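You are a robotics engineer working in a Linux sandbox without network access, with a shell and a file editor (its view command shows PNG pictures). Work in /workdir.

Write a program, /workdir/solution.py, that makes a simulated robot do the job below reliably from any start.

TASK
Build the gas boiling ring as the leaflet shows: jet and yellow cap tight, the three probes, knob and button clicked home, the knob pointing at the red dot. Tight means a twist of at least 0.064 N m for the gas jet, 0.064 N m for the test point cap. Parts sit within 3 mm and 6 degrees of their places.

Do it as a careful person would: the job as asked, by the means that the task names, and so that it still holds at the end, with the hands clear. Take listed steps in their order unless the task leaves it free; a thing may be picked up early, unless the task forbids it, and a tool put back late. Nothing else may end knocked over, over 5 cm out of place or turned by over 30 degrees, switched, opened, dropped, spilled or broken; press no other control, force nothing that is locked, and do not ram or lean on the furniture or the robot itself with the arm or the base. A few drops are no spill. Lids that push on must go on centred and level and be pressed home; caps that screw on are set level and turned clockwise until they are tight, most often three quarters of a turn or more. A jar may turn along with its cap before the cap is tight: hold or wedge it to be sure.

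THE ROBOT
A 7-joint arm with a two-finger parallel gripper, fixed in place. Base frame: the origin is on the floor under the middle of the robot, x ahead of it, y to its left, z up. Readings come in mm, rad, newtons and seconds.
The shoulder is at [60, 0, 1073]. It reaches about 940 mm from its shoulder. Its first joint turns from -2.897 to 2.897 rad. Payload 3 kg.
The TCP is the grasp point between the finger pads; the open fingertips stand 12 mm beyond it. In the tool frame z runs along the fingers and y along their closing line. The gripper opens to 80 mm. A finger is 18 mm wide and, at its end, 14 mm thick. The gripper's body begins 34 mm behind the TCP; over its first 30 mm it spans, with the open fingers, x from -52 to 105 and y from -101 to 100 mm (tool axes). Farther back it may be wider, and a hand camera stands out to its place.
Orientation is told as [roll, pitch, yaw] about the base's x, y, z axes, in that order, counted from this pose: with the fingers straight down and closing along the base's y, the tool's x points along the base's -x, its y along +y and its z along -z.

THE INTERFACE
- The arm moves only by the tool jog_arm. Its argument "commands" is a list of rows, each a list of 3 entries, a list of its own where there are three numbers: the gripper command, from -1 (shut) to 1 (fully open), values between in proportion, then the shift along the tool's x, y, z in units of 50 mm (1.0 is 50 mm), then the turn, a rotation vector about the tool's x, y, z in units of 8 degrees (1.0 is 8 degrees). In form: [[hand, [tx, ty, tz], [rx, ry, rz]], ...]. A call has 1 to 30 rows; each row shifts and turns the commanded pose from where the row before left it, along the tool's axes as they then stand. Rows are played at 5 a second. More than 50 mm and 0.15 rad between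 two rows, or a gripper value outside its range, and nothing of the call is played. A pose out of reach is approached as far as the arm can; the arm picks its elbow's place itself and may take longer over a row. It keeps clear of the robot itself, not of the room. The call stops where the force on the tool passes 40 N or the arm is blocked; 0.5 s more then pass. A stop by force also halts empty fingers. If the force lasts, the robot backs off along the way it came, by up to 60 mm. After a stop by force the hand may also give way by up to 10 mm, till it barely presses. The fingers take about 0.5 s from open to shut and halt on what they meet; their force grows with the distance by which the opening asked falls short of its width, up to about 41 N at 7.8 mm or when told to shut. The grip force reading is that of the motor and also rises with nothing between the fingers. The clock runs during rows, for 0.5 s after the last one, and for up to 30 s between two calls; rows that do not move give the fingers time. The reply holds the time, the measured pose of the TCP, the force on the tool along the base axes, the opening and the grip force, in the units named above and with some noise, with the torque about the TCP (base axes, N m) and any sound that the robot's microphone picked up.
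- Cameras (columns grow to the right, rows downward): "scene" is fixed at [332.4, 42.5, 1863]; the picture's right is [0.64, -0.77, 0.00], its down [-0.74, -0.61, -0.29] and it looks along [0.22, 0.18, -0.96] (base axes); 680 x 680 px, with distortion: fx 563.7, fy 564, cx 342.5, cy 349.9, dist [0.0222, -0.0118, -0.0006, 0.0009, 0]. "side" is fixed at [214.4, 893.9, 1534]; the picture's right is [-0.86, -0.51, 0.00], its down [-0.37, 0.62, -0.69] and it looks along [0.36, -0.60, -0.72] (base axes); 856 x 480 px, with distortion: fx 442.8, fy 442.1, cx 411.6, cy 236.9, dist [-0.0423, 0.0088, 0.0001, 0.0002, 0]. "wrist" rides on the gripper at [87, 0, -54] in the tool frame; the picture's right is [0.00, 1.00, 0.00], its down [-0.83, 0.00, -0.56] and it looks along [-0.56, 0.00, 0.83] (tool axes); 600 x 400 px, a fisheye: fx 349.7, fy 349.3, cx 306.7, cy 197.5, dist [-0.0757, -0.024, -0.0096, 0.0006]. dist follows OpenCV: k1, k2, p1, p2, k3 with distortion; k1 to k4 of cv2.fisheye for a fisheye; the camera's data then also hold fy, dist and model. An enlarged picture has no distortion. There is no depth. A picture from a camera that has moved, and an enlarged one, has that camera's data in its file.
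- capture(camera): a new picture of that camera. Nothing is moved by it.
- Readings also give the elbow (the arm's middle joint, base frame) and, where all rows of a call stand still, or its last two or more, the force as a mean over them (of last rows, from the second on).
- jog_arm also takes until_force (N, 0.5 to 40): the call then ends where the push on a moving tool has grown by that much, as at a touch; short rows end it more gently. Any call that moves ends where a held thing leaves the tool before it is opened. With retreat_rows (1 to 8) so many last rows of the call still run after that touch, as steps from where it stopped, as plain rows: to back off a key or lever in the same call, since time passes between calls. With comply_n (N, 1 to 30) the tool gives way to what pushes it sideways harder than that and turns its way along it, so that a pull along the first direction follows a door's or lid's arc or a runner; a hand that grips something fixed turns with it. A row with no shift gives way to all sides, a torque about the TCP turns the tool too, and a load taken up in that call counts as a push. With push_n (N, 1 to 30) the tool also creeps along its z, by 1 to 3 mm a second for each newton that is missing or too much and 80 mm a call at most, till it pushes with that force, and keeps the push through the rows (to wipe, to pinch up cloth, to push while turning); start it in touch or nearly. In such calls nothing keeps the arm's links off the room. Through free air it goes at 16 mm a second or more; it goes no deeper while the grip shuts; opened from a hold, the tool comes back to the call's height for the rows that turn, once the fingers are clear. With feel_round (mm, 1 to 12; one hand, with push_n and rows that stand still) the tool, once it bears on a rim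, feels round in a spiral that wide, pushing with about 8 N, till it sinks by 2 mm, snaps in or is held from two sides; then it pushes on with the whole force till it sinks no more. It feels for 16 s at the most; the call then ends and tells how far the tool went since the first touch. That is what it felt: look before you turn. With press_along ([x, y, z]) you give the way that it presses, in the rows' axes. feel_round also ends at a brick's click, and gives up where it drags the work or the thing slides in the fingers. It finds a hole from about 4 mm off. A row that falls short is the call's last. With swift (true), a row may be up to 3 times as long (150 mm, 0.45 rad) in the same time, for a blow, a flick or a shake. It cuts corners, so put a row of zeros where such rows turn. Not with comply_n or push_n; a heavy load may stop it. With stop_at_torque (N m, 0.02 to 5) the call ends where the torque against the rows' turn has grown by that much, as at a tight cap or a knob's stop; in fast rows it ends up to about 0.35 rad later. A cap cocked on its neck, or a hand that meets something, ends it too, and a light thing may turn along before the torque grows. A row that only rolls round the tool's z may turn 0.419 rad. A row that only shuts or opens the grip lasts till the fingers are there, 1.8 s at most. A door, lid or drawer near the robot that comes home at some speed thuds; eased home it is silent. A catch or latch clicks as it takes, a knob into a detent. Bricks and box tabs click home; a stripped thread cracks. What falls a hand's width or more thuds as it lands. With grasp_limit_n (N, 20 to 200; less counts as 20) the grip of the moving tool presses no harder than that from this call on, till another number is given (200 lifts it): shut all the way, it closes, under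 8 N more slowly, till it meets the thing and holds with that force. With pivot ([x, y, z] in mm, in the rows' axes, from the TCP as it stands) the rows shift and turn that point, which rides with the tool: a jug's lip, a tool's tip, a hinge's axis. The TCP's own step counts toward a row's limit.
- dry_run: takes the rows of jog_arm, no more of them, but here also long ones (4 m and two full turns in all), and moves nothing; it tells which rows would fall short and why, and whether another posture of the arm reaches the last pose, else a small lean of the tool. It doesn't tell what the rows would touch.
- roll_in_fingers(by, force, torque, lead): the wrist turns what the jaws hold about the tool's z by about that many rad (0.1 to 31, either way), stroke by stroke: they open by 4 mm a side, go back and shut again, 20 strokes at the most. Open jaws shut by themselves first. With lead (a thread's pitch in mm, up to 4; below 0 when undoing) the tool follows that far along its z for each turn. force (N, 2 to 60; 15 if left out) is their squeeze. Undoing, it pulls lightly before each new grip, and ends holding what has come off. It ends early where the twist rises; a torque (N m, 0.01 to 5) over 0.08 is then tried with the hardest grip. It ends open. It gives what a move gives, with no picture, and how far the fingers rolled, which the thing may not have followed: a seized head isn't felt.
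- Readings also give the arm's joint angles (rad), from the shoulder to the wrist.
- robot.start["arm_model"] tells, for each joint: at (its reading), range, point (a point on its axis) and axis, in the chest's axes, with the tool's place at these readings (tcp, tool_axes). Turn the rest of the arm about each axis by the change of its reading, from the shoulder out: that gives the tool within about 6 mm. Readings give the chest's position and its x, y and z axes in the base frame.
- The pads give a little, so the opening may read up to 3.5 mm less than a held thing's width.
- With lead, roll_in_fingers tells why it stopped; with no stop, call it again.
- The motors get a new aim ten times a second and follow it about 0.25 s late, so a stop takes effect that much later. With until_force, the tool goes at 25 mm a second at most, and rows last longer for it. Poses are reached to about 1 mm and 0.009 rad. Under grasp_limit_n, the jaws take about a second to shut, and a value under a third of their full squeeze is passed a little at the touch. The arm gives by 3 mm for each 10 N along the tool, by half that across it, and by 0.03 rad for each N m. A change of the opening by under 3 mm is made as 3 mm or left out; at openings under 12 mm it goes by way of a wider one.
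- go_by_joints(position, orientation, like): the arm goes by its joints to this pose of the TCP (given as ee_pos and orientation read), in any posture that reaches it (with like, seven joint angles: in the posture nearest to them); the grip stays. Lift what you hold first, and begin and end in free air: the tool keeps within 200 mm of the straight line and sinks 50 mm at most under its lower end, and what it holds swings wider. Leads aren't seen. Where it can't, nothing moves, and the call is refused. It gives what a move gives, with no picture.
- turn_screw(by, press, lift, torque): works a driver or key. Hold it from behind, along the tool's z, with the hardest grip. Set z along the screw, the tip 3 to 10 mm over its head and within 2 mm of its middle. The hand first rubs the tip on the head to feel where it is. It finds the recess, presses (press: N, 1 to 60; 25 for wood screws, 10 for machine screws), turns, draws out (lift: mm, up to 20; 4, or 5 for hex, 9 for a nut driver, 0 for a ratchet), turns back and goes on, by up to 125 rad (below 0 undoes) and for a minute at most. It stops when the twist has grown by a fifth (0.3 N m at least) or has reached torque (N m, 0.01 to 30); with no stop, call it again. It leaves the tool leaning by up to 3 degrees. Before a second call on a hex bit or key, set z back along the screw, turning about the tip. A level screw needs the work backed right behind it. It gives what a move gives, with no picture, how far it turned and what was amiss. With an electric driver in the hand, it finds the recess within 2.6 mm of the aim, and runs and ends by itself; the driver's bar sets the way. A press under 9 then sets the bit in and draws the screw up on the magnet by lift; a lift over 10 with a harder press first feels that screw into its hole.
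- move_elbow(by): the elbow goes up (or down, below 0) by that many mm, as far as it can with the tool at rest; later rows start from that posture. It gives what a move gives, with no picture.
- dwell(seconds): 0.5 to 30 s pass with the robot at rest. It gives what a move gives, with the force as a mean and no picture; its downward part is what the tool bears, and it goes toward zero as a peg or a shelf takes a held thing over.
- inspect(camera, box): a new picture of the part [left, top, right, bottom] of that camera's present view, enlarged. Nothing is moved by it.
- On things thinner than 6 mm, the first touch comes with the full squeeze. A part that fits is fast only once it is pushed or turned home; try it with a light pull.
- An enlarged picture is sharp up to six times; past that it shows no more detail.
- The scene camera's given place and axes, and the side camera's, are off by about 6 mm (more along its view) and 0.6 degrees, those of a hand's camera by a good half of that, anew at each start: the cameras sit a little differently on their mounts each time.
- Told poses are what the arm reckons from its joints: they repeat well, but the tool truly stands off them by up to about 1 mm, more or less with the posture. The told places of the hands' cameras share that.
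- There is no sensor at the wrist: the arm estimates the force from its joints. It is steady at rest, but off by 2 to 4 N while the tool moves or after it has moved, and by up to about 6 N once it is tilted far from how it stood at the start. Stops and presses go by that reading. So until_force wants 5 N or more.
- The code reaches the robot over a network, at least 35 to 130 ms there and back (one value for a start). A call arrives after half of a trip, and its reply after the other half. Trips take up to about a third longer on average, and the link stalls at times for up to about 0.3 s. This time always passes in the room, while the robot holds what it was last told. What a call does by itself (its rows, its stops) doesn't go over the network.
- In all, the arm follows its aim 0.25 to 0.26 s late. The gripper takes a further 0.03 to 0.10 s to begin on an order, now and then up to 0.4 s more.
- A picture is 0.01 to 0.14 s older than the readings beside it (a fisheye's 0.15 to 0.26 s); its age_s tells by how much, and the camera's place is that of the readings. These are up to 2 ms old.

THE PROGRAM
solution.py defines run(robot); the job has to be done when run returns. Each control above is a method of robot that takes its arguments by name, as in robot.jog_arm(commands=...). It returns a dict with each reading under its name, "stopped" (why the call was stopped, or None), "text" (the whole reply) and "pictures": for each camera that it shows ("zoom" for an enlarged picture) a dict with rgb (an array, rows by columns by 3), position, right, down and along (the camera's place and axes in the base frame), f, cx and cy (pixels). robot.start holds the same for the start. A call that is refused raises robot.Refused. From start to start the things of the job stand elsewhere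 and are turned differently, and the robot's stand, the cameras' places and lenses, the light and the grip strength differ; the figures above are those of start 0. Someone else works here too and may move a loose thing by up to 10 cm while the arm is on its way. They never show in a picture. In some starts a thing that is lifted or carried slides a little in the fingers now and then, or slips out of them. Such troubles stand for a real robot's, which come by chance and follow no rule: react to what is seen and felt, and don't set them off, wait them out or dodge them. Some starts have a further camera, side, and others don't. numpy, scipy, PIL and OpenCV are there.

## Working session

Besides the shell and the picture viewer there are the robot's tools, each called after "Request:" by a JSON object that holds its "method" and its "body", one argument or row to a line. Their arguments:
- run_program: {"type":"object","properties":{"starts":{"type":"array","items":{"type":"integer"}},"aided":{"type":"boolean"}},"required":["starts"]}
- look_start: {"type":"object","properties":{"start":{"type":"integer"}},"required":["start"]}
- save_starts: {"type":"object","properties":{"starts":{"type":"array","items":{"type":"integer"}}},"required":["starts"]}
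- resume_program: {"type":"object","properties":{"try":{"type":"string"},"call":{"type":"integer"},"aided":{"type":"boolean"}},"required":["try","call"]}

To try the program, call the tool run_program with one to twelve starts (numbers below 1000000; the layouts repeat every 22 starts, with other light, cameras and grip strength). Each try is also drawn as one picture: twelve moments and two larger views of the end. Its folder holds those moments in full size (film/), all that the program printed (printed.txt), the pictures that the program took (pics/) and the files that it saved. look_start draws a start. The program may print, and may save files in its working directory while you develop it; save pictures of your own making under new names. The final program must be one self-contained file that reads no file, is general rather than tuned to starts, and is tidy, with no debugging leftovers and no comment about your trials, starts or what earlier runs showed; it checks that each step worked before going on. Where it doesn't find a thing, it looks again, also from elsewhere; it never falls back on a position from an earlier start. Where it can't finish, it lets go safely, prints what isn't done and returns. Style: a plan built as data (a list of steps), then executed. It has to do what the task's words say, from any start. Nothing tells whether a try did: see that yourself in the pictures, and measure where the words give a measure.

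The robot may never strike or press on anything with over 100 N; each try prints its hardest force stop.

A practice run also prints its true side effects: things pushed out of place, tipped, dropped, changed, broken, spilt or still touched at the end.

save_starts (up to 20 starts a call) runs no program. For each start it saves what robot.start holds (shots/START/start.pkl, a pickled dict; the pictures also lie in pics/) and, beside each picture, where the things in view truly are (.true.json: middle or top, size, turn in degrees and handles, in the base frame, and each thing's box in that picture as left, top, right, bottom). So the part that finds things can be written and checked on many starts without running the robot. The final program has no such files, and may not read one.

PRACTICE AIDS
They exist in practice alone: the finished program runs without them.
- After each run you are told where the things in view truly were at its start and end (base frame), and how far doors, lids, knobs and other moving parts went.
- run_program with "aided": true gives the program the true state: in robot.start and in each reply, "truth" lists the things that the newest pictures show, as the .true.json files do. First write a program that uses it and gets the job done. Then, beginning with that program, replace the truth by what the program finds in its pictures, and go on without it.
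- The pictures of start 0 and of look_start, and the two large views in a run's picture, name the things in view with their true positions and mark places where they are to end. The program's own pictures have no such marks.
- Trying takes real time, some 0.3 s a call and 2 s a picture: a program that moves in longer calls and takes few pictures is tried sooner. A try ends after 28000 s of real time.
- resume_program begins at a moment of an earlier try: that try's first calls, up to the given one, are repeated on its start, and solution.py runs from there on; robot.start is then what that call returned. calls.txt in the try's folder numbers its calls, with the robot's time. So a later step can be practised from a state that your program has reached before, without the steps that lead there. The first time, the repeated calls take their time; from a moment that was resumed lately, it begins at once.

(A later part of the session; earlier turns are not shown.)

```bash
cd /workdir && cat src/c_shapes.py src/d_arm.py
```

```text
# ---------------------------------------------------------------- the shapes of the hand and the things

def spot(x, y, z=0.0, turn=0.0):
    return pose((x, y, z), (0, 0, turn))


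def finger(at):
    pad = [(-8.8, -5.5), (8.8, -5.5), (8.8, 9.7), (5.4, 11.7), (-5.4, 11.7), (-8.8, 9.7)]
    flat = at @ spin(X, np.pi / 2)
    return [prism(pad, -9.4, 0, flat), prism(pad, -14.4, -9.4, flat),
            prism(oblong((-10.7, 10.7), (20.5, 25.6)), -27.5, -5.9, at, oblong((-9, 9), (8.2, 16))),
            block((-10.7, 10.7), (12, 26), (-36, -27.5), at)]


@functools.cache
def fingers(gap):
    return Mesh(*finger(spot(0, gap / 2)), *finger(spot(0, -gap / 2, 0, np.pi)))


PALM = Mesh(prism(oblong((-31, 31), (-104, 102)), -98, -34, top=oblong((-18, 18), (-101, 100))),
            block((-53, -29), (-18, 18), (-92, -42)),
            block((-15, 15), (-15, 15), (-30, 0), pose((87, 0, -54), -0.59 * Y)),
            prism(oblong((30, 55), (-6, 6)), -108, -68, top=oblong((80, 105), (-6, 6))),
            block((-40, 40), (-96, 100), (-148, -100)), peg(47, -200, -98, sides=12)).cloud(9.0)
PALM_FACE = Mesh(block((-53, 18), (-101, 100), (-36, -34)))
JOINT = 62 * np.array([[np.cos(a) * np.sin(b), np.sin(a) * np.sin(b), -np.cos(b)]
                       for a in circle(8) for b in (0.3, 0.9, 1.5)])

BENCH_HEIGHT, PLATE, MAT, CLOTH, CLOTH_CORE = 740.0, 70.7, 8.0, 90.0, 38.0
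PROBE_SEATS = {'left': (-44, 0), 'front': (0, -44), 'right': (44, 0)}
CORNERS = [spot(*112 * level(a)[:2], 0, a) for a in np.pi / 4 + circle(4)]
TEST_POINT, SPINDLE, STEM, RED_DOT = (-80, -137), (0, -137), (80, -137), (0, -101)

BASE = Mesh(
    block((-119, 119), (-167.1, 119), (-60, -1.8)),
    lathe([(54.9, 0), (60, 0), (60, 4), (57.6, 7.9), (54.9, 7.9)], 48),
    peg(15, 0, 12.1, 1.2), peg(3.85, 12.1, 20.8, 0.9, 16),
    *[lathe([(5, 0), (8.5, 0), (8.5, 12), (6.4, 12), (5, 10.6)], 24, spot(*at)) for at in PROBE_SEATS.values()],
    *[lathe([(10.5, 0), (16, 0), (16, 25.9), (12.3, 25.9), (10.5, 23.9)], 4, pose(at[:3, 3])) for at in CORNERS],
    peg(3.85, -1, 0.3, 0, 24, spot(*RED_DOT)),
    peg(12.05, 0, 8.45, 1.2, 32, spot(*SPINDLE)), peg(3.95, 8.45, 17.8, 0, 16, spot(*SPINDLE)),
    peg(9, 0, 4.8, 0, 6, spot(*TEST_POINT, 0, np.pi / 6)), peg(3.87, 4.8, 13.75, 0.9, 16, spot(*TEST_POINT)),
    peg(10.9, 0, 3.8, 0, 32, spot(*STEM)), peg(4, 3.8, 11.65, 0, 16, spot(*STEM)))
FITTINGS = np.vstack([BASE.cloud(3.0), [(*at, 12) for at in PROBE_SEATS.values()]])
PLATE_TOP = Mesh(block((-120, 120), (-168, 120), (-2, 0)), block((60, 90), (120, 140), (-40, -20)))
LEAFLET = Mesh(block((-211, 211), (0, 2), (0, 299), spin(X, -0.54)))
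PROBE_HOLDER = Mesh(peg(9, 0, 11.5, sides=12))
REST_HOLDER = Mesh(block((-12, 12), (-12, 12), (0, 22)))


# ---------------------------------------------------------------- the arm

DOWN = pose(turn=np.diag([-1.0, 1.0, -1.0]))
UPPER_ARM, FOREARM, WRIST_ASIDE, WRIST_ALONG = 326.6, 392.8, 88.0, 207.0
ROW_MM, ROW_RAD = 50.0, np.radians(8)


class Hitch(Exception):
    """Something did not go as planned; the step may be tried again."""


class Posture:
    """How the arm stands, elbow up, for each of a stack of tool poses."""

    def __init__(self, shoulder, tools):
        x, y, z, place = np.moveaxis(tools[:, :3], -1, 0)
        hub = place - WRIST_ALONG * z - shoulder
        hinge = np.cross(Z, unit(hub * [1, 1, 0]))
        for _ in range(12):
            aside = unit(np.cross(z, hinge))
            wrist = hub - WRIST_ASIDE * aside
            span, out = np.linalg.norm(wrist, axis=1), unit(wrist * [1, 1, 0])
            bend = np.arccos(np.clip((span ** 2 + FOREARM ** 2 - UPPER_ARM ** 2) / (2 * span * FOREARM), -1, 1))
            slope = (np.arcsin(wrist[:, 2] / span) - bend - 0.212)[:, None]
            fore, side = out * np.cos(slope) + Z * np.sin(slope), np.cross(Z, out)
            square = np.cross(fore, z)
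            hinge = unit(0.15 * hinge + square * np.where(dot(square, side) < 0, -1, 1)[:, None])
        self.azimuth = np.arctan2(out[:, 1], out[:, 0])
        self.roll = wrapped(np.arctan2(dot(y, aside), -dot(x, aside)) + 0.785) - 0.785
        nod = np.arctan2(dot(square, hinge), dot(fore, z))
        twist = np.arccos(np.clip(dot(side, hinge), -1, 1))
        loads = np.array([ramp(span, 660, 717), ramp(span, 330, 225), ramp(np.abs(self.roll + 0.785), 2.1, 2.72),
                          ramp(nod, 0.5, -0.5), ramp(nod, 2.4, 3.05), ramp(twist, 0.9, 1.7)])
        self.strain = np.where(loads.max(axis=0) < 1, np.sum(loads ** 2, axis=0), np.inf)
        joints = [wrist + across * hinge - back * fore for across in (-70, 0, 70) for back in (0, 110, 220)]
        self.joints = shoulder + np.stack(joints + [hub, (hub + wrist) / 2], axis=1)


class Arm:
    """The robot's controls, in terms of tool poses."""

    def __init__(self, robot):
        self.robot, self.reading, self.grip, self.heard = robot, robot.start, 1.0, []
        self.shoulder = np.add(robot.start['chest position'], robot.start['arm_model']['point'][0])

    @property
    def tool(self):
        turn = Rotation.from_euler('xyz', self.reading['orientation']).as_matrix()
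        return pose(self.reading['ee_pos'], turn) @ DOWN

    @property
    def opening(self):
        return self.reading['grip_width']

    def posture(self, tools):
        return Posture(self.shoulder, np.reshape(tools, (-1, 4, 4)))

    def call(self, control, **arguments):
        try:
            reply = getattr(self.robot, control)(**arguments)
        except self.robot.Refused as refusal:
            self.reading = self.robot.dwell(seconds=0.5)
            raise Hitch(f'{control} was refused: {refusal}') from refusal
        if 'ee_pos' in reply:
            self.reading = reply
        self.heard += [line for line in reply['text'].splitlines() if line.startswith('heard')]
        return reply

    def still(self, count):
        return [[self.grip, [0, 0, 0], [0, 0, 0]]] * count

    def rows(self, poses, step=40.0, turn=0.13):
        """The rows that lead from where the tool stands through the poses."""
        rows, last = [], self.tool
        for target in poses:
            change = inverse(last) @ target
            shift, rotation = change[:3, 3], rotvec(change)
            count = int(max(np.linalg.norm(shift) / step, np.linalg.norm(rotation) / turn)) + 1
            for i in range(count):
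                along = pose(turn=rotation * i / count)[:3, :3].T @ shift / count
                rows.append([self.grip, (along / ROW_MM).tolist(), (rotation / count / ROW_RAD).tolist()])
            last = target
        return rows

    def follow(self, poses, step=40.0, **options):
        """Moves through the poses; gives the reason if the move was stopped."""
        rows = self.rows(poses, step) + self.still(2)
        for first in range(0, len(rows), 30):
            stopped = self.call('jog_arm', commands=rows[first:first + 30], **options)['stopped']
            if stopped:
                return stopped
        return None

    def move(self, *poses, step=40.0):
        stopped = self.follow(poses, step)
        if stopped:
            raise Hitch(f'the arm was stopped: {stopped}')

    def set_jaws(self, opening, **options):
        self.grip = float(np.clip(opening / 40 - 1, -1, 1))
        self.call('jog_arm', commands=self.still(3), **options)

    def between(self, start, end, step, turn):
        """Poses on the way from one to another, turning the way that the wrist's last joint allows."""
        ends = self.posture([start, end])
        lean = rotvec(swing(start[:3, 2], end[:3, 2]))
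        roll = rotvec(inverse(pose(turn=lean) @ start) @ end)[2]
        allowed = np.diff(ends.roll - ends.azimuth)[0]
        roll = allowed + wrapped(roll - allowed)
        count = max(np.linalg.norm((end - start)[:3, 3]) / step, (np.linalg.norm(lean) + abs(roll)) / turn)
        poses = []
        for share in np.linspace(0, 1, int(count) + 2):
            T = pose(turn=lean * share) @ start @ spin(Z, roll * share)
            T[:3, 3] = start[:3, 3] + share * (end - start)[:3, 3]
            out = (T[:3, 3] - self.shoulder) * [1, 1, 0]
            if 0 < share < 1:
                T[:3, 3] += unit(out) * max(290 - np.linalg.norm(out), 0)
            poses.append(T)
        return np.array(poses)
```

```bash
cd /workdir && cat src/e_relief.py src/f_eyes.py src/g_parts.py
```

```text
# ---------------------------------------------------------------- the bench as a height map

class Relief:
    """The height of whatever stands on the bench, on a grid round the robot."""

    CELL, COUNT, CORNER = 2.0, 1200, -1200.0

    def __init__(self, floor):
        self.floor, self.heights = floor, np.full((self.COUNT, self.COUNT), floor, np.float32)
        self.soft, self._swollen = np.zeros_like(self.heights, bool), {}

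    def copy(self, firm=False):
        """The same heights, or those that are left where loose folds of cloth give way."""
        other = Relief(self.floor)
        other.heights = np.where(self.soft & firm, np.minimum(self.heights, self.floor + CLOTH_CORE), self.heights).astype(np.float32)
        return other

    def cells(self, points):
        index = np.clip(np.rint((points[..., :2] - self.CORNER) / self.CELL), 0, self.COUNT - 1).astype(int)
        return index[..., 0], index[..., 1]

    def add(self, mesh, T):
        points = apply(T, mesh.cloud(1.3))
        np.maximum.at(self.heights, self.cells(points), points[:, 2].astype(np.float32))
        self._swollen = {}

    def swollen(self, margin):
        if margin not in self._swollen:
            size = 2 * round(margin / self.CELL) + 1
            shape = cv2.getStructuringElement(cv2.MORPH_ELLIPSE if size < 20 else cv2.MORPH_RECT, (size, size))
            self._swollen[margin] = cv2.dilate(self.heights, shape)
        return self._swollen[margin]

    def under(self, points, margin=2):
        """The greatest height within the margin of each point."""
        return self.swollen(margin)[self.cells(np.asarray(points))]

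    def support(self, point):
        """The height of the flat on which a thing at that point would lie."""
        return float(np.median(self.heights[self.cells(point + 14 * np.array([level(a) for a in circle(9)]))]))

    def is_flat(self, point, radius):
        ring = np.array([level(a) * share for a in circle(16) for share in (0.5, 1)])
        return np.ptp(self.heights[self.cells(point + radius * ring)]) < 0.5

    def room(self, points, margin):
        """How far each set of points could sink before it meets something within the margin."""
        return np.min(points[..., 2] - self.under(points, margin), axis=-1)

    def hand_room(self, tools, opening, margin, every=1):
        """The same for the hand at each of the tool poses, judged by every so many of its points."""
        return np.minimum(self.room(apply(tools, fingers(round(opening)).cloud(3.0)[::every]), margin),
                          self.room(apply(tools, PALM[::every]), margin + 2) - 1.5)

    def arm_room(self, posture, margin):
        """The same for the wrist and the forearm."""
        return self.room((posture.joints[:, :, None] + JOINT).reshape(len(posture.joints), -1, 3), margin + 10) - 8

    def screens(self, eyes, point):
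        """Whether something stands between each eye and the point."""
        way = unit(eyes - point)[:, None] * np.arange(14, 200, 3)[:, None]
        return self.room(point + way, 2) < 0


# ---------------------------------------------------------------- the cameras

class Eyes:
    """Takes enlarged pictures with the hand's camera, and picks the places to take them from."""

    def __init__(self, arm):
        self.arm, self.lens = arm, arm.robot.start['pictures']['wrist']
        self.rig = inverse(arm.tool) @ View(self.lens).told
        self.mount, self.cast = np.eye(4), (0, 0)

    def pixel(self, point):
        """Where a point lies in the camera's distorted picture, and the pixels to a mm there."""
        lens, seen = self.lens, apply(inverse(self.arm.tool @ self.rig), point)
        matrix = np.array([[lens['f'], 0, lens['cx']], [0, lens.get('fy', lens['f']), lens['cy']], [0, 0, 1]])
        project = cv2.fisheye.projectPoints if lens.get('model') == 'fisheye' else cv2.projectPoints
        pixel = project(seen.reshape(1, 1, 3), np.zeros(3), np.zeros(3), matrix, np.array(lens.get('dist', [0] * 4), float))[0]
        return pixel.ravel(), lens['f'] / np.linalg.norm(seen)

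    def zoom(self, point, radius):
        """A picture of what lies within the radius of the point."""
        size = np.array(self.lens['rgb'].shape[1::-1])
        pixel, scale = self.pixel(point)
        half = min(max(radius * scale, 34), size.min() / 2)
        middle = np.clip(pixel, half, size - half)
        box = np.rint([*(middle - half), *(middle + half)]).astype(int).tolist()
        view = View(self.arm.call('inspect', camera='wrist', box=box)['pictures']['zoom'], self.mount, self.cast,
                    opening=self.arm.opening)
        view.tool = view.told @ inverse(self.rig)
        return view

    def viewpoint(self, relief, point, distance, slant, unlike=()):
        """A free tool pose that aims the camera at the point, from another side than the given views."""
        stretch, yaws, pitches = np.array(list(itertools.product((0.8, 1, 1.3, 1.7), circle(12), (1.1, 0.8, 0.5, 0.25, 0, -0.3)))).T
        tools = np.array([spin(Z, yaw) @ spin(Y, pitch) @ DOWN for yaw, pitch in zip(yaws, pitches)])
        looks = (tools @ self.rig)[:, :3]
        eyes = point - (distance * stretch)[:, None] * looks[:, :, 2]
        tools[:, :3, 3] = eyes - looks[:, :, 3]
        posture, now = self.arm.posture(tools), self.arm.posture(self.arm.tool)
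        cost = (2 * posture.strain + 3 * (np.arccos(-looks[:, 2, 2]) - slant) ** 2 + 2 * np.abs(stretch - 1)
                + 0.6 * pitches ** 2 + 0.1 * np.abs(posture.roll - now.roll) + 3 * relief.screens(eyes, point))
        cost[np.minimum(relief.hand_room(tools, self.arm.opening, 16, 5), relief.arm_room(posture, 16)) < 15] = np.inf
        for view in unlike:
            cost += 2 * ramp(looks[:, :, 2] @ unit(point - view.eye), 0.75, 1.0)
        if np.isinf(cost.min()):
            raise Hitch('there is no place to look from')
        return tools[np.argmin(cost)]


# ---------------------------------------------------------------- the parts and the ways to hold them

@dataclass(eq=False)
class Hold:
    """The tool's pose in a part's frame, the part's width there, how poor a hold it is, and from how many sides at most."""
    at: np.ndarray
    width: float
    cost: float
    sides: int = 24


def holds(width, band, best, turns=(0,), aside=0.0, offsets=(0,), leans=(0, 15, 25, 35, 45, 55), cost=0.0,
          above=-np.inf):
    """The holds across a band of a part's height, with the hand leaning about the jaws' closing line."""
    found = []
    line = np.linspace(*band, 41)[:, None] * Z
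    for lean, offset, height in itertools.product(np.unique([leans, np.negative(leans)]), offsets,
                                                  np.arange(best - 9, best + 10, 1.5)):
        at = pose((offset, 0, height)) @ spin(Y, np.radians(lean)) @ DOWN
        x, _, z = apply(inverse(at), line).T
        touch = np.mean((np.abs(x) < 8.5) & (z > -5.5) & (z < 11)) * (band[1] - band[0])
        if touch >= 3 and apply(at, fingers(0).corners)[:, 2].min() > above:
            poor = cost + 6 / touch + (lean / 30) ** 2 + 0.02 * abs(lean) + 0.15 * abs(offset) + 0.08 * abs(height - best)
            found += [Hold(spot(0, aside, 0, turn) @ at, width, poor) for turn in turns]
    return found


def makeshift(kind, T):
    """The holds from any side on a short part as it lies; they serve to move it out of a tight place."""
    middle, found = apply(T, kind.mesh.middle), []
    line = apply(T, np.linspace(2, 14, 13)[:, None] * Z)
    for yaw, lean, depth in itertools.product(circle(24), np.radians([0, -15, 15, -30, 30, -45, 45]), (4.8, 2.5, 0)):
        tool = pose(middle, (heading(T[:, 2]) + yaw) * Z) @ spin(Y, lean) @ DOWN @ pose(-6 * Z)
        tool = raised(tool, middle[2] - depth - apply(tool, fingers(0).corners)[:, 2].min())
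        x, y, z = apply(inverse(tool), line).T
        touch = np.sum((np.abs(x) < 8) & (z < 9.5))
        if touch >= (3 if np.ptp(y) < 4 else len(line) - 3):
            at = inverse(T) @ tool
            width = 2 * round(np.ptp(apply(inverse(at), kind.mesh.corners)[:, 1]) / 2)
            found.append(Hold(at, width, 12 + 3 * abs(np.sin(2 * yaw)) + 2 * lean ** 2 - depth, 1))
    return found


def batched(holds, size):
    """The holds in batches of one width each, the best first."""
    batches = []
    for _, group in itertools.groupby(sorted(holds, key=lambda hold: (hold.width, hold.cost)), lambda hold: hold.width):
        group = list(group)
        batches += [tuple(group[first:first + size]) for first in range(0, len(group), size)]
    return sorted(batches, key=lambda batch: batch[0].cost)


@dataclass(eq=False)
class Kind:
    """A sort of part: z is its axis, and its foot is at z = 0."""
    name: str
    paint: str
    mesh: Mesh
    holds: list
    falls: tuple
    order: int = 0
    holder: Mesh = None
    stub: Mesh = None
    share: float = 0.5

    def __post_init__(self):
        self.batches = batched(self.holds, 12)
        self.least = max(0.96 * min(hold.width for hold in self.holds) - 3.7, 1)
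        self.twists = [spin(Z, angle / self.order) for angle in circle(3)] if self.order > 1 else [np.eye(4)]

    def spins(self):
        """Turns about its axis that leave it looking the same."""
        return np.array([spin(Z, angle) for angle in circle(self.order or 24)])

    def shown(self, T):
        """What is to be seen of it on the bench, where it stands in a holder if it needs one."""
        return self.stub if self.holder and T[2, 2] > 0.9 else self.mesh

    def squared(self, T):
        """The same pose of a round part, turned about its axis so that its y lies level."""
        return T if self.order else T @ spin(Z, heading(T[2, :2]))

    @functools.cache
    def lies(self, fallen, flat=True):
        """The ways it may be turned as it rests on the bench, on its foot or otherwise."""
        if fallen:
            pitches = (0,) if flat or self.mesh.size > 35 else (0, -0.3, 0.3, -0.6, 0.6)
            return [spin(Z, yaw) @ spin(Y, pitch) @ fall for fall in self.falls for pitch in pitches
                    for yaw in circle(1 if fall[2, 2] < -0.99 and not self.order and not pitch else 24)]
        tilts = [np.eye(4)] + [spin(level(way), 0.3) for way in circle(0 if flat else 6)]
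        return [tilt @ spin(Z, yaw / (self.order or 1)) for tilt in tilts
                for yaw in circle(24 // self.order if self.order else 1)]


def bored(radius, height, bevel):
    return lathe([(0, 10), (4.3, 10), (4.3, 1), (5.3, 0), (radius, 0), (radius, height - bevel),
                  (radius - bevel, height), (0, height)], 24)


def probe(name, paint, tip):
    sleeve = [(6, 11.6), (6, 38), (4, 41), *tip]
    return Kind(name, paint, Mesh(lathe([(0, 0), (4.5, 0), (4.5, 11.6), *sleeve], 16)),
                holds(12, (12, 38), 33, leans=(0, 15, 30, 45)) + holds(12, (12, 38), 28, **LYING), (ON_SIDE,),
                holder=PROBE_HOLDER, stub=Mesh(lathe([(0, 11.6), *sleeve], 16)), share=0.3)


def pan_rest(foot):
    return Mesh(block((-7, 7), (-7, 7), (foot, 80.5)),
                prism([(-73.9, 72), (-7, 58.9), (-7, 80.6), (-70.8, 80.6), (-73.9, 78.7)], -6, 6, spin(X, np.pi / 2)))


ON_SIDE, UPSIDE_DOWN = spin(Y, np.pi / 2), spin(Y, np.pi)
LYING = dict(offsets=(-10, -8.5, -7, -5.5, -4, 4, 5.5, 7, 8.5, 10), leans=(*range(30, 66, 5), 90), cost=1.0)
BOTH_WAYS = (0, np.pi)

YELLOW_CAP = Kind('test point cap', 'yellow', Mesh(bored(9, 15, 1)),
                  holds(18, (0, 14), 15) + holds(18, (0, 14), 12, **LYING), (ON_SIDE, UPSIDE_DOWN))
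JET = Kind('gas jet', 'brass', Mesh(lathe([(0, 10), (4.3, 10), (4.3, 1), (5.3, 0), (8.5, 0), (8.5, 16), (4, 20), (0, 20)], 6)),
           holds(16, (0, 16), 14) + holds(16, (0, 16), 12, **LYING), (ON_SIDE,), 6)
IGNITER = probe('igniter', 'white', [(1, 41), (1, 53), (0, 53)])
THERMOCOUPLE = probe('thermocouple', 'copper', [(3, 41), (3, 50), (1.2, 56), (0, 56)])
PILOT = probe('pilot burner', 'blue', [(6, 47.1), (6, 50), (0, 50)])
SPILL_RING = Kind('spill ring', 'black', Mesh(lathe([(60.8, 0), (86.7, 0), (86.7, 17.6), (82, 17.6), (82, 2.8), (64.75, 2.8),
                                                     (64.75, 6.2), (60.8, 6.2)], 48)),
                  holds(4.2, (3, 17.6), 19.5, BOTH_WAYS, aside=84.3, leans=(0, 15, 30), above=7.4), (UPSIDE_DOWN,))
BODY = Kind('burner body', 'steel', Mesh(lathe([(15.5, 0), (21, 0), (21, 26), (23, 34), (29, 34), (29, 44), (23.7, 44),
                                                (22.5, 42.8), (22.5, 36), (15.5, 36)])),
            holds(58, (34, 44), 42), (spin(Y, 1.33), UPSIDE_DOWN))
FLAME_RING = Kind('flame ring', 'brass', Mesh(lathe([(16, 0), (21, 0), (21, 7), (29, 7), (29, 19), (17, 19), (16, 18)])),
                  holds(58, (7, 19), 19.5), (UPSIDE_DOWN,))
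BURNER_CAP = Kind('burner cap', 'black', Mesh(lathe([(0, 0), (15, 0), (15, 5.7), (29, 5.7), (29, 13.2), (18, 15.5), (0, 16)])),
                  holds(58, (5.7, 13.2), 16.5), (UPSIDE_DOWN,))
PAN_REST = Kind('pan rest', 'black', pan_rest(0), holds(14, (30, 80.5), 73, BOTH_WAYS),
                (spin(X, np.pi / 2), spin(X, -np.pi / 2)), 1, REST_HOLDER, pan_rest(22))
BEZEL = Kind('knob bezel', 'red', Mesh(lathe([(12.5, 0), (28, 0), (28, 6), (26, 8), (12.5, 8)])),
             holds(56, (0, 6), 12.8), (UPSIDE_DOWN,))
KNOB = Kind('gas knob', 'black', Mesh(bored(20, 13, 2), block((-5, 5), (-18.6, 18.6), (13, 28.2)),
                                      block((-1.6, 1.6), (3.9, 17.1), (28, 28.3))),
            holds(10, (13, 28.2), 26, (np.pi / 2, -np.pi / 2), above=14)
            + holds(40, (0, 11), 14, circle(12), leans=(0, 20), cost=1.5),
            (spin(Y, 2.25), spin(Y, -2.25), UPSIDE_DOWN), 1)
BUTTON = Kind('spark button', 'red', Mesh(bored(9, 16, 2)),
              holds(18, (0, 14), 15) + holds(18, (0, 14), 12, **LYING), (ON_SIDE, UPSIDE_DOWN))
```

```bash
cd /workdir && cat src/h_find.py src/i_bench.py
```

```text
# ---------------------------------------------------------------- finding things in pictures

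BLOCK = 56


def hues(rgb):
    """How much redder than green the colours are, how much greener than blue, and how light."""
    rgb = rgb + 6.0
    return np.log(rgb[..., 0] / rgb[..., 1]), np.log(rgb[..., 1] / rgb[..., 2]), rgb.max(axis=-1)


def paint(view, name):
    """How surely each pixel shows that paint (0 to 1); the robot's own fingers show none."""
    if 'paints' not in view.kept:
        warm, sunny, light = hues(cv2.GaussianBlur(view.rgb.astype(np.float32), (0, 0), 1.0))
        warm, sunny = (hue - cast * ramp(light, 262, 245) for hue, cast in zip((warm, sunny), view.cast))
        tint = np.hypot(warm, sunny)
        green = ramp(warm, -0.09, -0.16) * ramp(sunny, -0.12, -0.04)
        wood = ramp(warm + sunny, 0.12, 0.22) * ramp(warm, 0.0, 0.05) * ramp(tint, 0.6, 0.45) * ramp(light, 40, 60)
        golden = ramp(warm - 0.55 * sunny, 0.12, 0.0)
        glare = ramp(light, 215, 240) * ramp(sunny - 2.5 * warm, 0.0, 0.12)
        paints = dict(
            green=green, bench=np.maximum(green, wood), clear=np.ones_like(green),
            red=ramp(warm, 0.35, 0.5) * ramp(sunny - 0.3 * warm, 0.15, 0.03),
            yellow=ramp(sunny, 0.65, 0.9) * golden * ramp(light, 35, 55),
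            brass=np.maximum(ramp(sunny, 0.33, 0.48) * ramp(sunny, 1.15, 0.9) * golden, glare),
            copper=ramp(warm, 0.2, 0.35) * ramp(sunny, 0.15, 0.3) * ramp(warm - 0.5 * sunny, 0.02, 0.12),
            orange=ramp(warm, 0.4, 0.5) * ramp(sunny, 0.25, 0.35) * ramp(light, 50, 70),
            blue=ramp(warm + sunny, -0.25, -0.45) * ramp(sunny, -0.05, -0.15),
            black=np.maximum(ramp(tint, 0.17, 0.09) * ramp(light, 190, 110), ramp(light, 55, 35)),
            white=ramp(tint, 0.2, 0.11) * ramp(light, 70, 120),
            steel=ramp(tint, 0.22, 0.1) * ramp(light, 45, 75))
        clear = np.prod([~view.cover(*screen) for screen in hand_screens(view)], axis=0)
        view.kept['paints'] = {key: (mask * clear).astype(np.float32) for key, mask in paints.items()}
    return view.kept['paints'][name]


def paint_at(view, name, points):
    """The same at those of the points that lie in the picture."""
    pixels = view.project(points)
    columns, rows = np.rint(pixels[view.inside(pixels)]).astype(int).T
    return paint(view, name)[rows, columns]


def hand_screens(view):
    return [] if view.tool is None else [(fingers(round(view.opening + 0.5)), view.tool), (PALM_FACE, view.tool)]


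def fit(mesh, T, views, spread, reaches, screens=(), count=220, frame=None, colour=None):
    """The pose near T that suits the pictures, and how well each of them bears it out (0 to 1).

    The spread tells how far T may be off along the frame's axes (mm) and about them (rad)."""
    frame = pose(apply(T, mesh.middle)) if frame is None else frame
    rest = inverse(frame) @ T

    def placed(values):
        return frame @ pose(values[:3], values[3:]) @ rest

    def seen(values):
        return [apply(inverse(trace.view.camera) @ placed(values), trace.points) for trace in traces]

    values = np.zeros(6)
    for reach in reaches:
        traces = [Trace(view, mesh, placed(values), reach, count, [*screens, *hand_screens(view)], colour) for view in views]
        values = adjust(traces, seen, values, spread, reach)
    return placed(values), np.array([trace.support(points, reaches[-1] / 2) for trace, points in zip(traces, seen(values))])


def halo(view, mesh, T):
    """Points just outside the solids, as the camera sees them."""
    middle = apply(T, mesh.middle)
    hull = cv2.convexHull(view.project(apply(T, mesh.corners)).astype(np.float32))[:, 0]
    hull = np.vstack([hull, hull[:1]])
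    ends = np.r_[0, np.cumsum(np.linalg.norm(np.diff(hull, axis=0), axis=1))]
    pixels = np.array([np.interp(np.linspace(0, ends[-1], 24, False), ends, values) for values in hull.T]).T
    pixels += unit(pixels - hull.mean(axis=0)) * (1 + 0.8 * view.scale(middle))
    return view.eye + view.rays(pixels) * np.linalg.norm(middle - view.eye)


def search(view, shape, poses, radius, step, colour='clear', share=0.5):
    """Slides the shape in each pose over the level; gives (score, pose) at the best place of each, the highest first."""
    marks = np.linspace(-radius, radius, 2 * round(radius / step) + 1)
    shifts = np.stack(np.meshgrid(marks, marks, 0), axis=-1).reshape(-1, 3)
    grain = view.grain(step * view.scale(apply(poses[0], shape(poses[0]).middle)) * 0.6, colour)
    to_camera, found = inverse(view.camera), []
    slides = (shifts @ to_camera[:3, :3].T).astype(np.float32)[:, None]

    def swept(picture, points):
        pixels = view.flatten(points.astype(np.float32) + slides).astype(np.float32)
        return cv2.remap(picture, pixels, None, cv2.INTER_LINEAR)

    for T in poses:
        mesh = shape(T)
        spacing = mesh.size / (14 if mesh.size < 150 else 22)
        points, tangents = mesh.along(*mesh.outline(apply(inverse(T), view.eye), spacing)[:2])
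        seen = apply(to_camera @ T, points)
        way = unit(view.flatten(apply(to_camera @ T, points + 0.1 * tangents)) - view.flatten(seen)) @ [1, 1j]
        edges = (swept(grain, seen).view(np.complex64)[..., 0] @ -np.conj(way ** 2)).real / (len(points) + 8)
        painted = swept(paint(view, colour), apply(to_camera @ T, mesh.core(30))).mean(axis=1)
        scores = (edges + 0.08) * ramp(painted, 0, 1.4 * share)
        if colour in VIVID:
            scores *= painted * (1 - swept(paint(view, colour), apply(to_camera, halo(view, mesh, T))).mean(axis=1)) ** 2
        found.append((scores.max(), shifted(T, shifts[np.argmax(scores)])))
    return sorted(found, key=lambda pair: -pair[0])


def paint_share(view, mesh, T, name, screens=()):
    """How much of what the picture shows of the solids has that paint."""
    points = apply(T, mesh.core(300))
    for screen, S in [*screens, *hand_screens(view)]:
        points = points[~screen.hides(apply(inverse(S), view.eye), apply(inverse(S), points))]
    values = paint_at(view, name, points)
    return float(values.sum() / (len(values) + 10))


def resting(kind, turn, place, ground):
    """The part so turned, with its middle over the place, as low as it can lie there."""
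    drop = np.min(apply(turn, kind.mesh.corners - kind.mesh.middle)[:, 2])
    height = ground.support(place)
    if 0.2 < abs(turn[2, 2]) < 0.99 and height < ground.floor + 2 * MAT and not ground.is_flat(place, kind.mesh.size / 2 + 6):
        height = ground.floor
    return pose((*place[:2], height - drop)) @ turn @ pose(-kind.mesh.middle)


def sweep(view, kind, ground, blocks, turns):
    """The part's likeliest pose in each pictured block of the bench that has its paint: (score, pose)."""
    found = []
    for place in blocks:
        pixel, scale = view.project(place + kind.mesh.middle[2] * Z), view.scale(place)
        if not view.inside(pixel) or scale < 0.5 * view.f / (view.eye - place)[2]:
            continue
        half = (BLOCK + kind.mesh.size) * scale / 2
        window = tuple(slice(max(int(at - half), 0), int(at + half)) for at in pixel[::-1])
        if (paint(view, 'bench' if place[2] < ground.floor + 30 else 'clear')[window].mean() > 0.2
                and paint(view, kind.paint)[window].sum() > 0.015 * (kind.mesh.size * scale) ** 2 * kind.share):
            poses = [resting(kind, turn, place, ground) for turn in turns]
            step = np.clip(kind.mesh.size / 20, 1.5, 3)
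            found.append(search(view, kind.shown, poses, BLOCK / 2, step, kind.paint, kind.share)[0])
    return found


def likeness(kind, mesh, T, views, supports, screens=()):
    """How surely each picture shows that part at that pose."""
    shares = np.array([paint_share(view, mesh, T, kind.paint, screens) for view in views])
    spills = np.array([paint_at(view, kind.paint, halo(view, mesh, T)).sum() / 24 for view in views])
    return supports * ramp(shares, 0.03, kind.share) * (1 - spills * (kind.paint in VIVID))


def pointed(T, views):
    """The knob's pose, or that half a turn on: the one whose pointer lies on the white line."""
    line = np.linspace((0, 6, 28.2), (0, 15, 28.2), 8)
    return max((T, T @ spin(Z, np.pi)), key=lambda T: sum(view.sample(view.project(apply(T, line))).sum() for view in views))


def recognise(kind, views, place, radius, ground, fallen, known=(), screens=(), tries=4):
    """The part's likeliest pose near the place, and how surely each picture shows it; the last one leads."""
    view = views[-1]
    fine = max(1.5 / view.scale(place), 0.6)
    step = max(radius / 14, fine)
    flat = kind.holder or ground.is_flat(place, 0.5 * kind.mesh.size + 6)

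    def fitted(T, lean, reach):
        mesh, spread = kind.shown(T), [5, 5, 1.5 if len(views) == 1 else 4, lean, lean, 0.2]
        T, supports = fit(mesh, T, views, spread, np.geomspace(reach, fine * len(views[-2:]), 3), screens, 160,
                          colour=kind.paint)
        if len(views) > 1:
            frame = pose(apply(T, mesh.middle), view.camera[:3, :3])
            T, supports[-1:] = fit(mesh, T, [view], [1, 1, 0.1, 0.01, 0.01, 0.01], (1.5, fine), screens, 160, frame, kind.paint)
        scores = likeness(kind, mesh, T, views, supports, screens)
        return scores.mean() + scores[-1] + 0.06 * (T[2, 2] > 0.85), T, scores

    found = [fitted(T, 0.1, 3) for T in known]
    for way in fallen:
        poses = [resting(kind, turn, place, ground) for turn in kind.lies(way, bool(flat))]
        found += [fitted(T, 0.015 if flat else 0.12, max(1.5 * step, 2))
                  for _, T in search(view, kind.shown, poses, radius, step, kind.paint, kind.share)[:tries]]
    worth, T, scores = max(found, key=lambda entry: entry[0])
    _, T, scores = max((worth + 0.02, T, scores), fitted(T, 0.1, 2), key=lambda entry: entry[0])
    return pointed(T, views) if kind is KNOB else kind.squared(T), scores


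# ---------------------------------------------------------------- what stands on the bench

SEEN, RIVAL, SURE = 0.15, 0.3, 0.4
ROLLERS = (JET, YELLOW_CAP, BUTTON)


@dataclass(eq=False)
class Part:
    kind: Kind
    pose: np.ndarray = None
    score: float = 0.0

    @property
    def middle(self):
        return apply(self.pose, self.kind.mesh.middle)

    def batches(self, anyhow):
        """The holds on it, with the makeshift ones if it is only to be moved."""
        lies = anyhow and self.kind in ROLLERS and abs(self.pose[2, 2]) < 0.9
        return self.kind.batches + batched(makeshift(self.kind, self.pose) if lies else [], 48)

    def overlaps(self, other):
        ours, theirs = (apply(part.pose, part.kind.mesh.skin(part.kind.mesh.size / 14)[0]) for part in (self, other))
        if np.linalg.norm(self.middle - other.middle) > self.kind.mesh.size + other.kind.mesh.size:
            return False
        near = np.linalg.norm(ours[:, None, :2] - theirs[:, :2], axis=-1) < 5
        return max(near.any(axis=0).mean(), near.any(axis=1).mean()) > 0.35


def find_base(view, guess):
    """The base's pose near a guess of its middle, and how surely the picture shows it."""
    poses = [spot(*guess, yaw) for yaw in circle(72)]
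    found = [fit(BASE, T, [view], [20, 20, 10, 1e-3, 1e-3, 0.1], (10, 6, 4, 2.5, 1.5), count=400)
             for _, T in search(view, lambda T: BASE, poses, 150, 6)[:4]]
    T, support = max(found, key=lambda pair: pair[1][0])
    return T, support[0]


def calibrate(base, views):
    """The base's pose, and how the hand's camera sits on its mount, from pictures of the base and the fingers."""
    meshes = [BASE] * len(views) + [fingers(round(view.opening, 1)) for view in views]

    def placed(values):
        return base @ pose(values[:3], values[3:6]), pose(values[6:9], values[9:])

    def settled(values, reaches):
        def seen(values):
            T, mount = placed(values)
            return [apply(inverse(trace.view.told @ mount) @ (T if mesh is BASE else trace.view.tool), trace.points)
                    for trace, mesh in zip(traces, meshes)]

        for reach in reaches:
            T, mount = placed(values)
            for view in views:
                view.camera = view.told @ mount
            traces = [Trace(view, BASE, T, reach, 500, hand_screens(view)) for view in views]
            traces += [Trace(view, mesh, view.tool, reach, 150) for view, mesh in zip(views, meshes[len(views):])]
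            values = adjust(traces, seen, values, [15, 15, 15, 1e-3, 1e-3, 0.05, 4, 4, 5, 0.008, 0.008, 0.008], reach)
        return np.array([trace.support(points, 0.5) for trace, points in zip(traces, seen(values))]), values

    rough = settled(np.zeros(12), (12, 8, 5, 3, 2))[1]
    deeper = np.r_[-Z, np.zeros(3), (inverse(views[0].told) @ views[0].tool)[:3, 2], np.zeros(3)]
    supports, values = max((settled(rough + depth * deeper, (2, 1.5, 1, 0.8)) for depth in range(-12, 13, 3)),
                           key=lambda pair: pair[0].sum())
    return *placed(values), supports[:len(views)].min()


def colour_cast(base, views):
    """The hues that the light lends to the bare steel of the base's plate."""
    plate = apply(base, [(x, y, 0) for x in range(-100, 101, 8) for y in range(-150, 101, 8)])
    tones = np.vstack([view.rgb[tuple(pixels[view.inside(pixels)].astype(int).T[::-1])]
                       for view in views for pixels in [view.project(plate)]])
    warm, sunny, light = hues(tones)
    usable = (light > 40) & (light < 240)
    return np.median([warm[usable], sunny[usable]], axis=1) if usable.sum() > 50 else (0, 0)


def find_leaflet(view, front):
    """The leaflet's pose, given a frame at the base's far edge whose y points away from the robot."""
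    poses = [front @ spot(x, 70, 0, turn) for x in (-120, 0, 120) for turn in np.radians(np.arange(-36, 37, 3))]
    found = [fit(LEAFLET, T, [view], [20, 20, 1, 1e-3, 1e-3, 0.1], (10, 6, 4), count=300)
             for _, T in search(view, lambda T: LEAFLET, poses, 90, 5, 'steel')[:6]]
    scores = [support[0] * paint_share(view, LEAFLET, T, 'steel') for T, support in found]
    return found[np.argmax(scores)][0], max(scores)


def from_above(views, masks, height):
    """The masks of the pictures as they fall on a level, on the grid of a height map."""
    for view, mask in zip(views, masks):
        to_camera = inverse(view.camera)
        origin = apply(to_camera, (Relief.CORNER, Relief.CORNER, height))
        lens = np.array([[view.f, 0, view.middle[0]], [0, view.f, view.middle[1]], [0, 0, 1]])
        warp = lens @ np.c_[to_camera[:3, 1::-1] * Relief.CELL, origin]
        yield cv2.warpPerspective(mask, warp, (Relief.COUNT, Relief.COUNT), flags=cv2.INTER_LINEAR | cv2.WARP_INVERSE_MAP)


def patches(mask, least):
    """The outlines of the mask's patches of at least that area."""
    mask = cv2.morphologyEx(mask.astype(np.uint8), cv2.MORPH_OPEN, np.ones((3, 3)))
    mask = cv2.morphologyEx(mask, cv2.MORPH_CLOSE, np.ones((17, 17)))
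    return [line for line in cv2.findContours(mask, cv2.RETR_EXTERNAL, cv2.CHAIN_APPROX_SIMPLE)[0] if cv2.contourArea(line) > least]


def cloth_in(view, floor):
    """1 where the picture shows the bundle of cloth, and far below 0 where it surely shows something else."""
    outline = np.zeros(view.rgb.shape[:2], np.float32)
    scale = view.scale(view.on_plane(view.size / 2, floor))
    lines = patches(paint(view, 'orange') > 0.5, 2500 * scale ** 2)
    if lines:
        cv2.fillConvexPoly(outline, cv2.convexHull(np.vstack(lines)), 1)
    other = np.maximum(paint(view, 'bench'), paint(view, 'clear') - paint(view, 'steel') - paint(view, 'copper'))
    return outline - 10 * (1 - outline) * other


def map_ground(views, floor):
    """The bench's top with its mats and the cloth."""
    ground = Relief(floor)
    green, bench = (sum(from_above(views, [paint(view, name) for view in views], floor + MAT)) for name in ('green', 'bench'))
    for line in patches(green > 0.5 * bench + 0.02, 20000 / Relief.CELL ** 2):
        cv2.fillConvexPoly(ground.heights, cv2.convexHull(line), floor + MAT)
    masks = [cloth_in(view, floor) for view in views]
    for height in floor + np.arange(10, CLOTH, 10):
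        lines = patches(sum(from_above(views, masks, height)) > 0.5, 1000 / Relief.CELL ** 2)
        cv2.fillPoly(ground.heights, sorted(lines, key=cv2.contourArea)[-1:], float(height + 10))
    ground.soft = ground.heights > floor + 2 * MAT
    return ground


def in_the_open(view, kind, T, ground):
    """How fully the picture shows that part, with the bench or the base round it (0 to 1)."""
    middle = apply(T, kind.mesh.middle)
    ring = middle * [1, 1, 0] + ground.support(middle) * Z + np.array([level(a) for a in circle(24)]) * (kind.mesh.size * 0.55 + 9)
    around = paint_at(view, 'bench' if ground.support(middle) < ground.floor + 30 else 'clear', ring).sum() / 24
    return paint_share(view, kind.mesh, T, 'clear') * ramp(around, 0.1, 0.4)


def find_parts(views, ground, blocks, wanted, others, fallen):
    """The wanted kinds' parts in the pictures and their close rivals, the surest first, each in a place of its own."""
    found = []
    for kind in sorted(set(wanted), key=lambda kind: -kind.mesh.size):
        turns = kind.lies(False)[:24 if kind is PAN_REST else 1] + (kind.lies(True)[::2] if fallen else [])
        marks = [(score, apply(T, kind.mesh.middle), view) for view in views
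                 for score, T in sweep(view, kind, ground, blocks, turns)]
        tried = []
        for _, place, view in sorted(marks, key=lambda mark: -mark[0]):
            fresh = all(np.linalg.norm(place - other) > 12 for other, seen_in in tried if seen_in is view)
            if fresh and len(tried) < 4 + 4 * wanted.count(kind) and not any(
                    np.linalg.norm((place - part.middle)[:2]) < part.kind.mesh.size / 2 and part.kind.paint == kind.paint
                    and part.kind.mesh.size > 2 * kind.mesh.size for part in [*others, *found] if part.score > SURE):
                tried.append((place, view))
                ways = (False, True) if fallen or kind in ROLLERS else (False,)
                T, scores = recognise(kind, [view], place, 12, ground, ways, tries=2)
                found.append(Part(kind, T, scores[0] * in_the_open(view, kind, T, ground)))
        for view in views:
            view.kept = {'paints': view.kept['paints']}
    parts = []
    for part in sorted(found, key=lambda part: -part.score):
        spare = wanted.count(part.kind) - sum(other.kind is part.kind for other in parts)
        if part.score > (SEEN if spare > 0 else RIVAL) and spare > -2 and not any(map(part.overlaps, [*others, *parts])):
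            parts.append(part)
    return parts


class Bench:
    """What is known of the bench: the base, the ground, the loose parts and those that are fitted."""

    def __init__(self):
        self.base, self.leaflet, self.ground = None, None, Relief(BENCH_HEIGHT + 280)
        self.loose, self.holders, self.fitted = [], [], {}

    def built(self):
        return [Part(step.kind, self.base @ at, 1.0) for step, at in self.fitted.items()]

    def screens(self, point, without=None):
        """The parts that may stand in the way of a close look at the point."""
        return [(part.kind.mesh, part.pose) for part in self.loose + self.built()
                if part is not without and np.linalg.norm(part.middle - point) < 200]

    def relief(self, without=None):
        """All that stands on the bench; or all that is firm, other than a part that is to be taken."""
        relief = self.ground.copy(firm=without is not None)
        solids = [(part.kind.mesh, part.pose) for part in self.loose + self.built() if part is not without]
        for mesh, T in solids + self.holders + ([] if self.base is None else [(BASE, self.base)]):
            relief.add(mesh, T)
        return relief

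    def admits(self, part):
        """Whether a loose part can lie there: within reach, and not inside the base's own fittings."""
        middle = apply(inverse(self.base), part.middle)
        inside = np.linalg.norm(FITTINGS[:, :2] - middle[:2], axis=1) < 3
        return np.linalg.norm(part.middle[:2]) < 1050 and (part.kind.mesh.size > 40 or not np.any(FITTINGS[inside, 2] > middle[2]))

    def furnish(self, ground):
        """Takes that as the ground, with the base and the leaflet on it."""
        self.ground = ground
        ground.add(PLATE_TOP, self.base)
        for T in self.leaflet:
            ground.add(LEAFLET, T)

    def blocks(self, highest):
        """The middles of squares that cover the bench within reach of the base, where it is no higher than that."""
        middle, square = self.place(0, 0), np.arange(-12, 13) * BLOCK
        right, away = self.place(1, 0) - middle, self.place(0, 1) - middle
        places = [middle + (x, y, 0) for x in square for y in square
                  if abs(right @ (x, y, 0)) < 660 and -300 < away @ (x, y, 0) < 260]
        places = [np.r_[place[:2], self.ground.support(place)] for place in places]
        return [place for place in places if place[2] < self.ground.floor + highest]

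    def free_places(self, relief, radius, shoulder):
        """A few flat and roomy places on the mats and on the base, well within reach."""
        places = [self.place(right, away) for right in range(-480, 481, 15) for away in range(-180, 181, 15)]
        places = np.array([place for place in places if relief.is_flat(place, radius)])
        places[:, 2] = relief.under(places)
        rise = places[:, 2] - relief.floor
        places = places[(np.abs(rise - MAT) < 1) | (np.abs(rise - PLATE) < 2)]
        crowding = sum(ramp(relief.under(places, margin) - places[:, 2], 0, 40) for margin in (30, 60, 100))
        picked = []
        for place in places[np.argsort(crowding + np.abs(np.linalg.norm((places - shoulder)[:, :2], axis=1) - 540) / 100)]:
            if len(picked) < 6 and all(np.linalg.norm(place - other) > 90 for other in picked):
                picked.append(place)
        return picked

    def place(self, right, away):
        """A point of the bench's top, counted from the base's middle as the robot sees it."""
        middle = apply(self.base, (0, -24, -PLATE))
        back = self.base[:3, 1] * np.sign(self.base[:3, 1] @ middle)
        return middle + right * np.cross(back, Z) + away * back
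```

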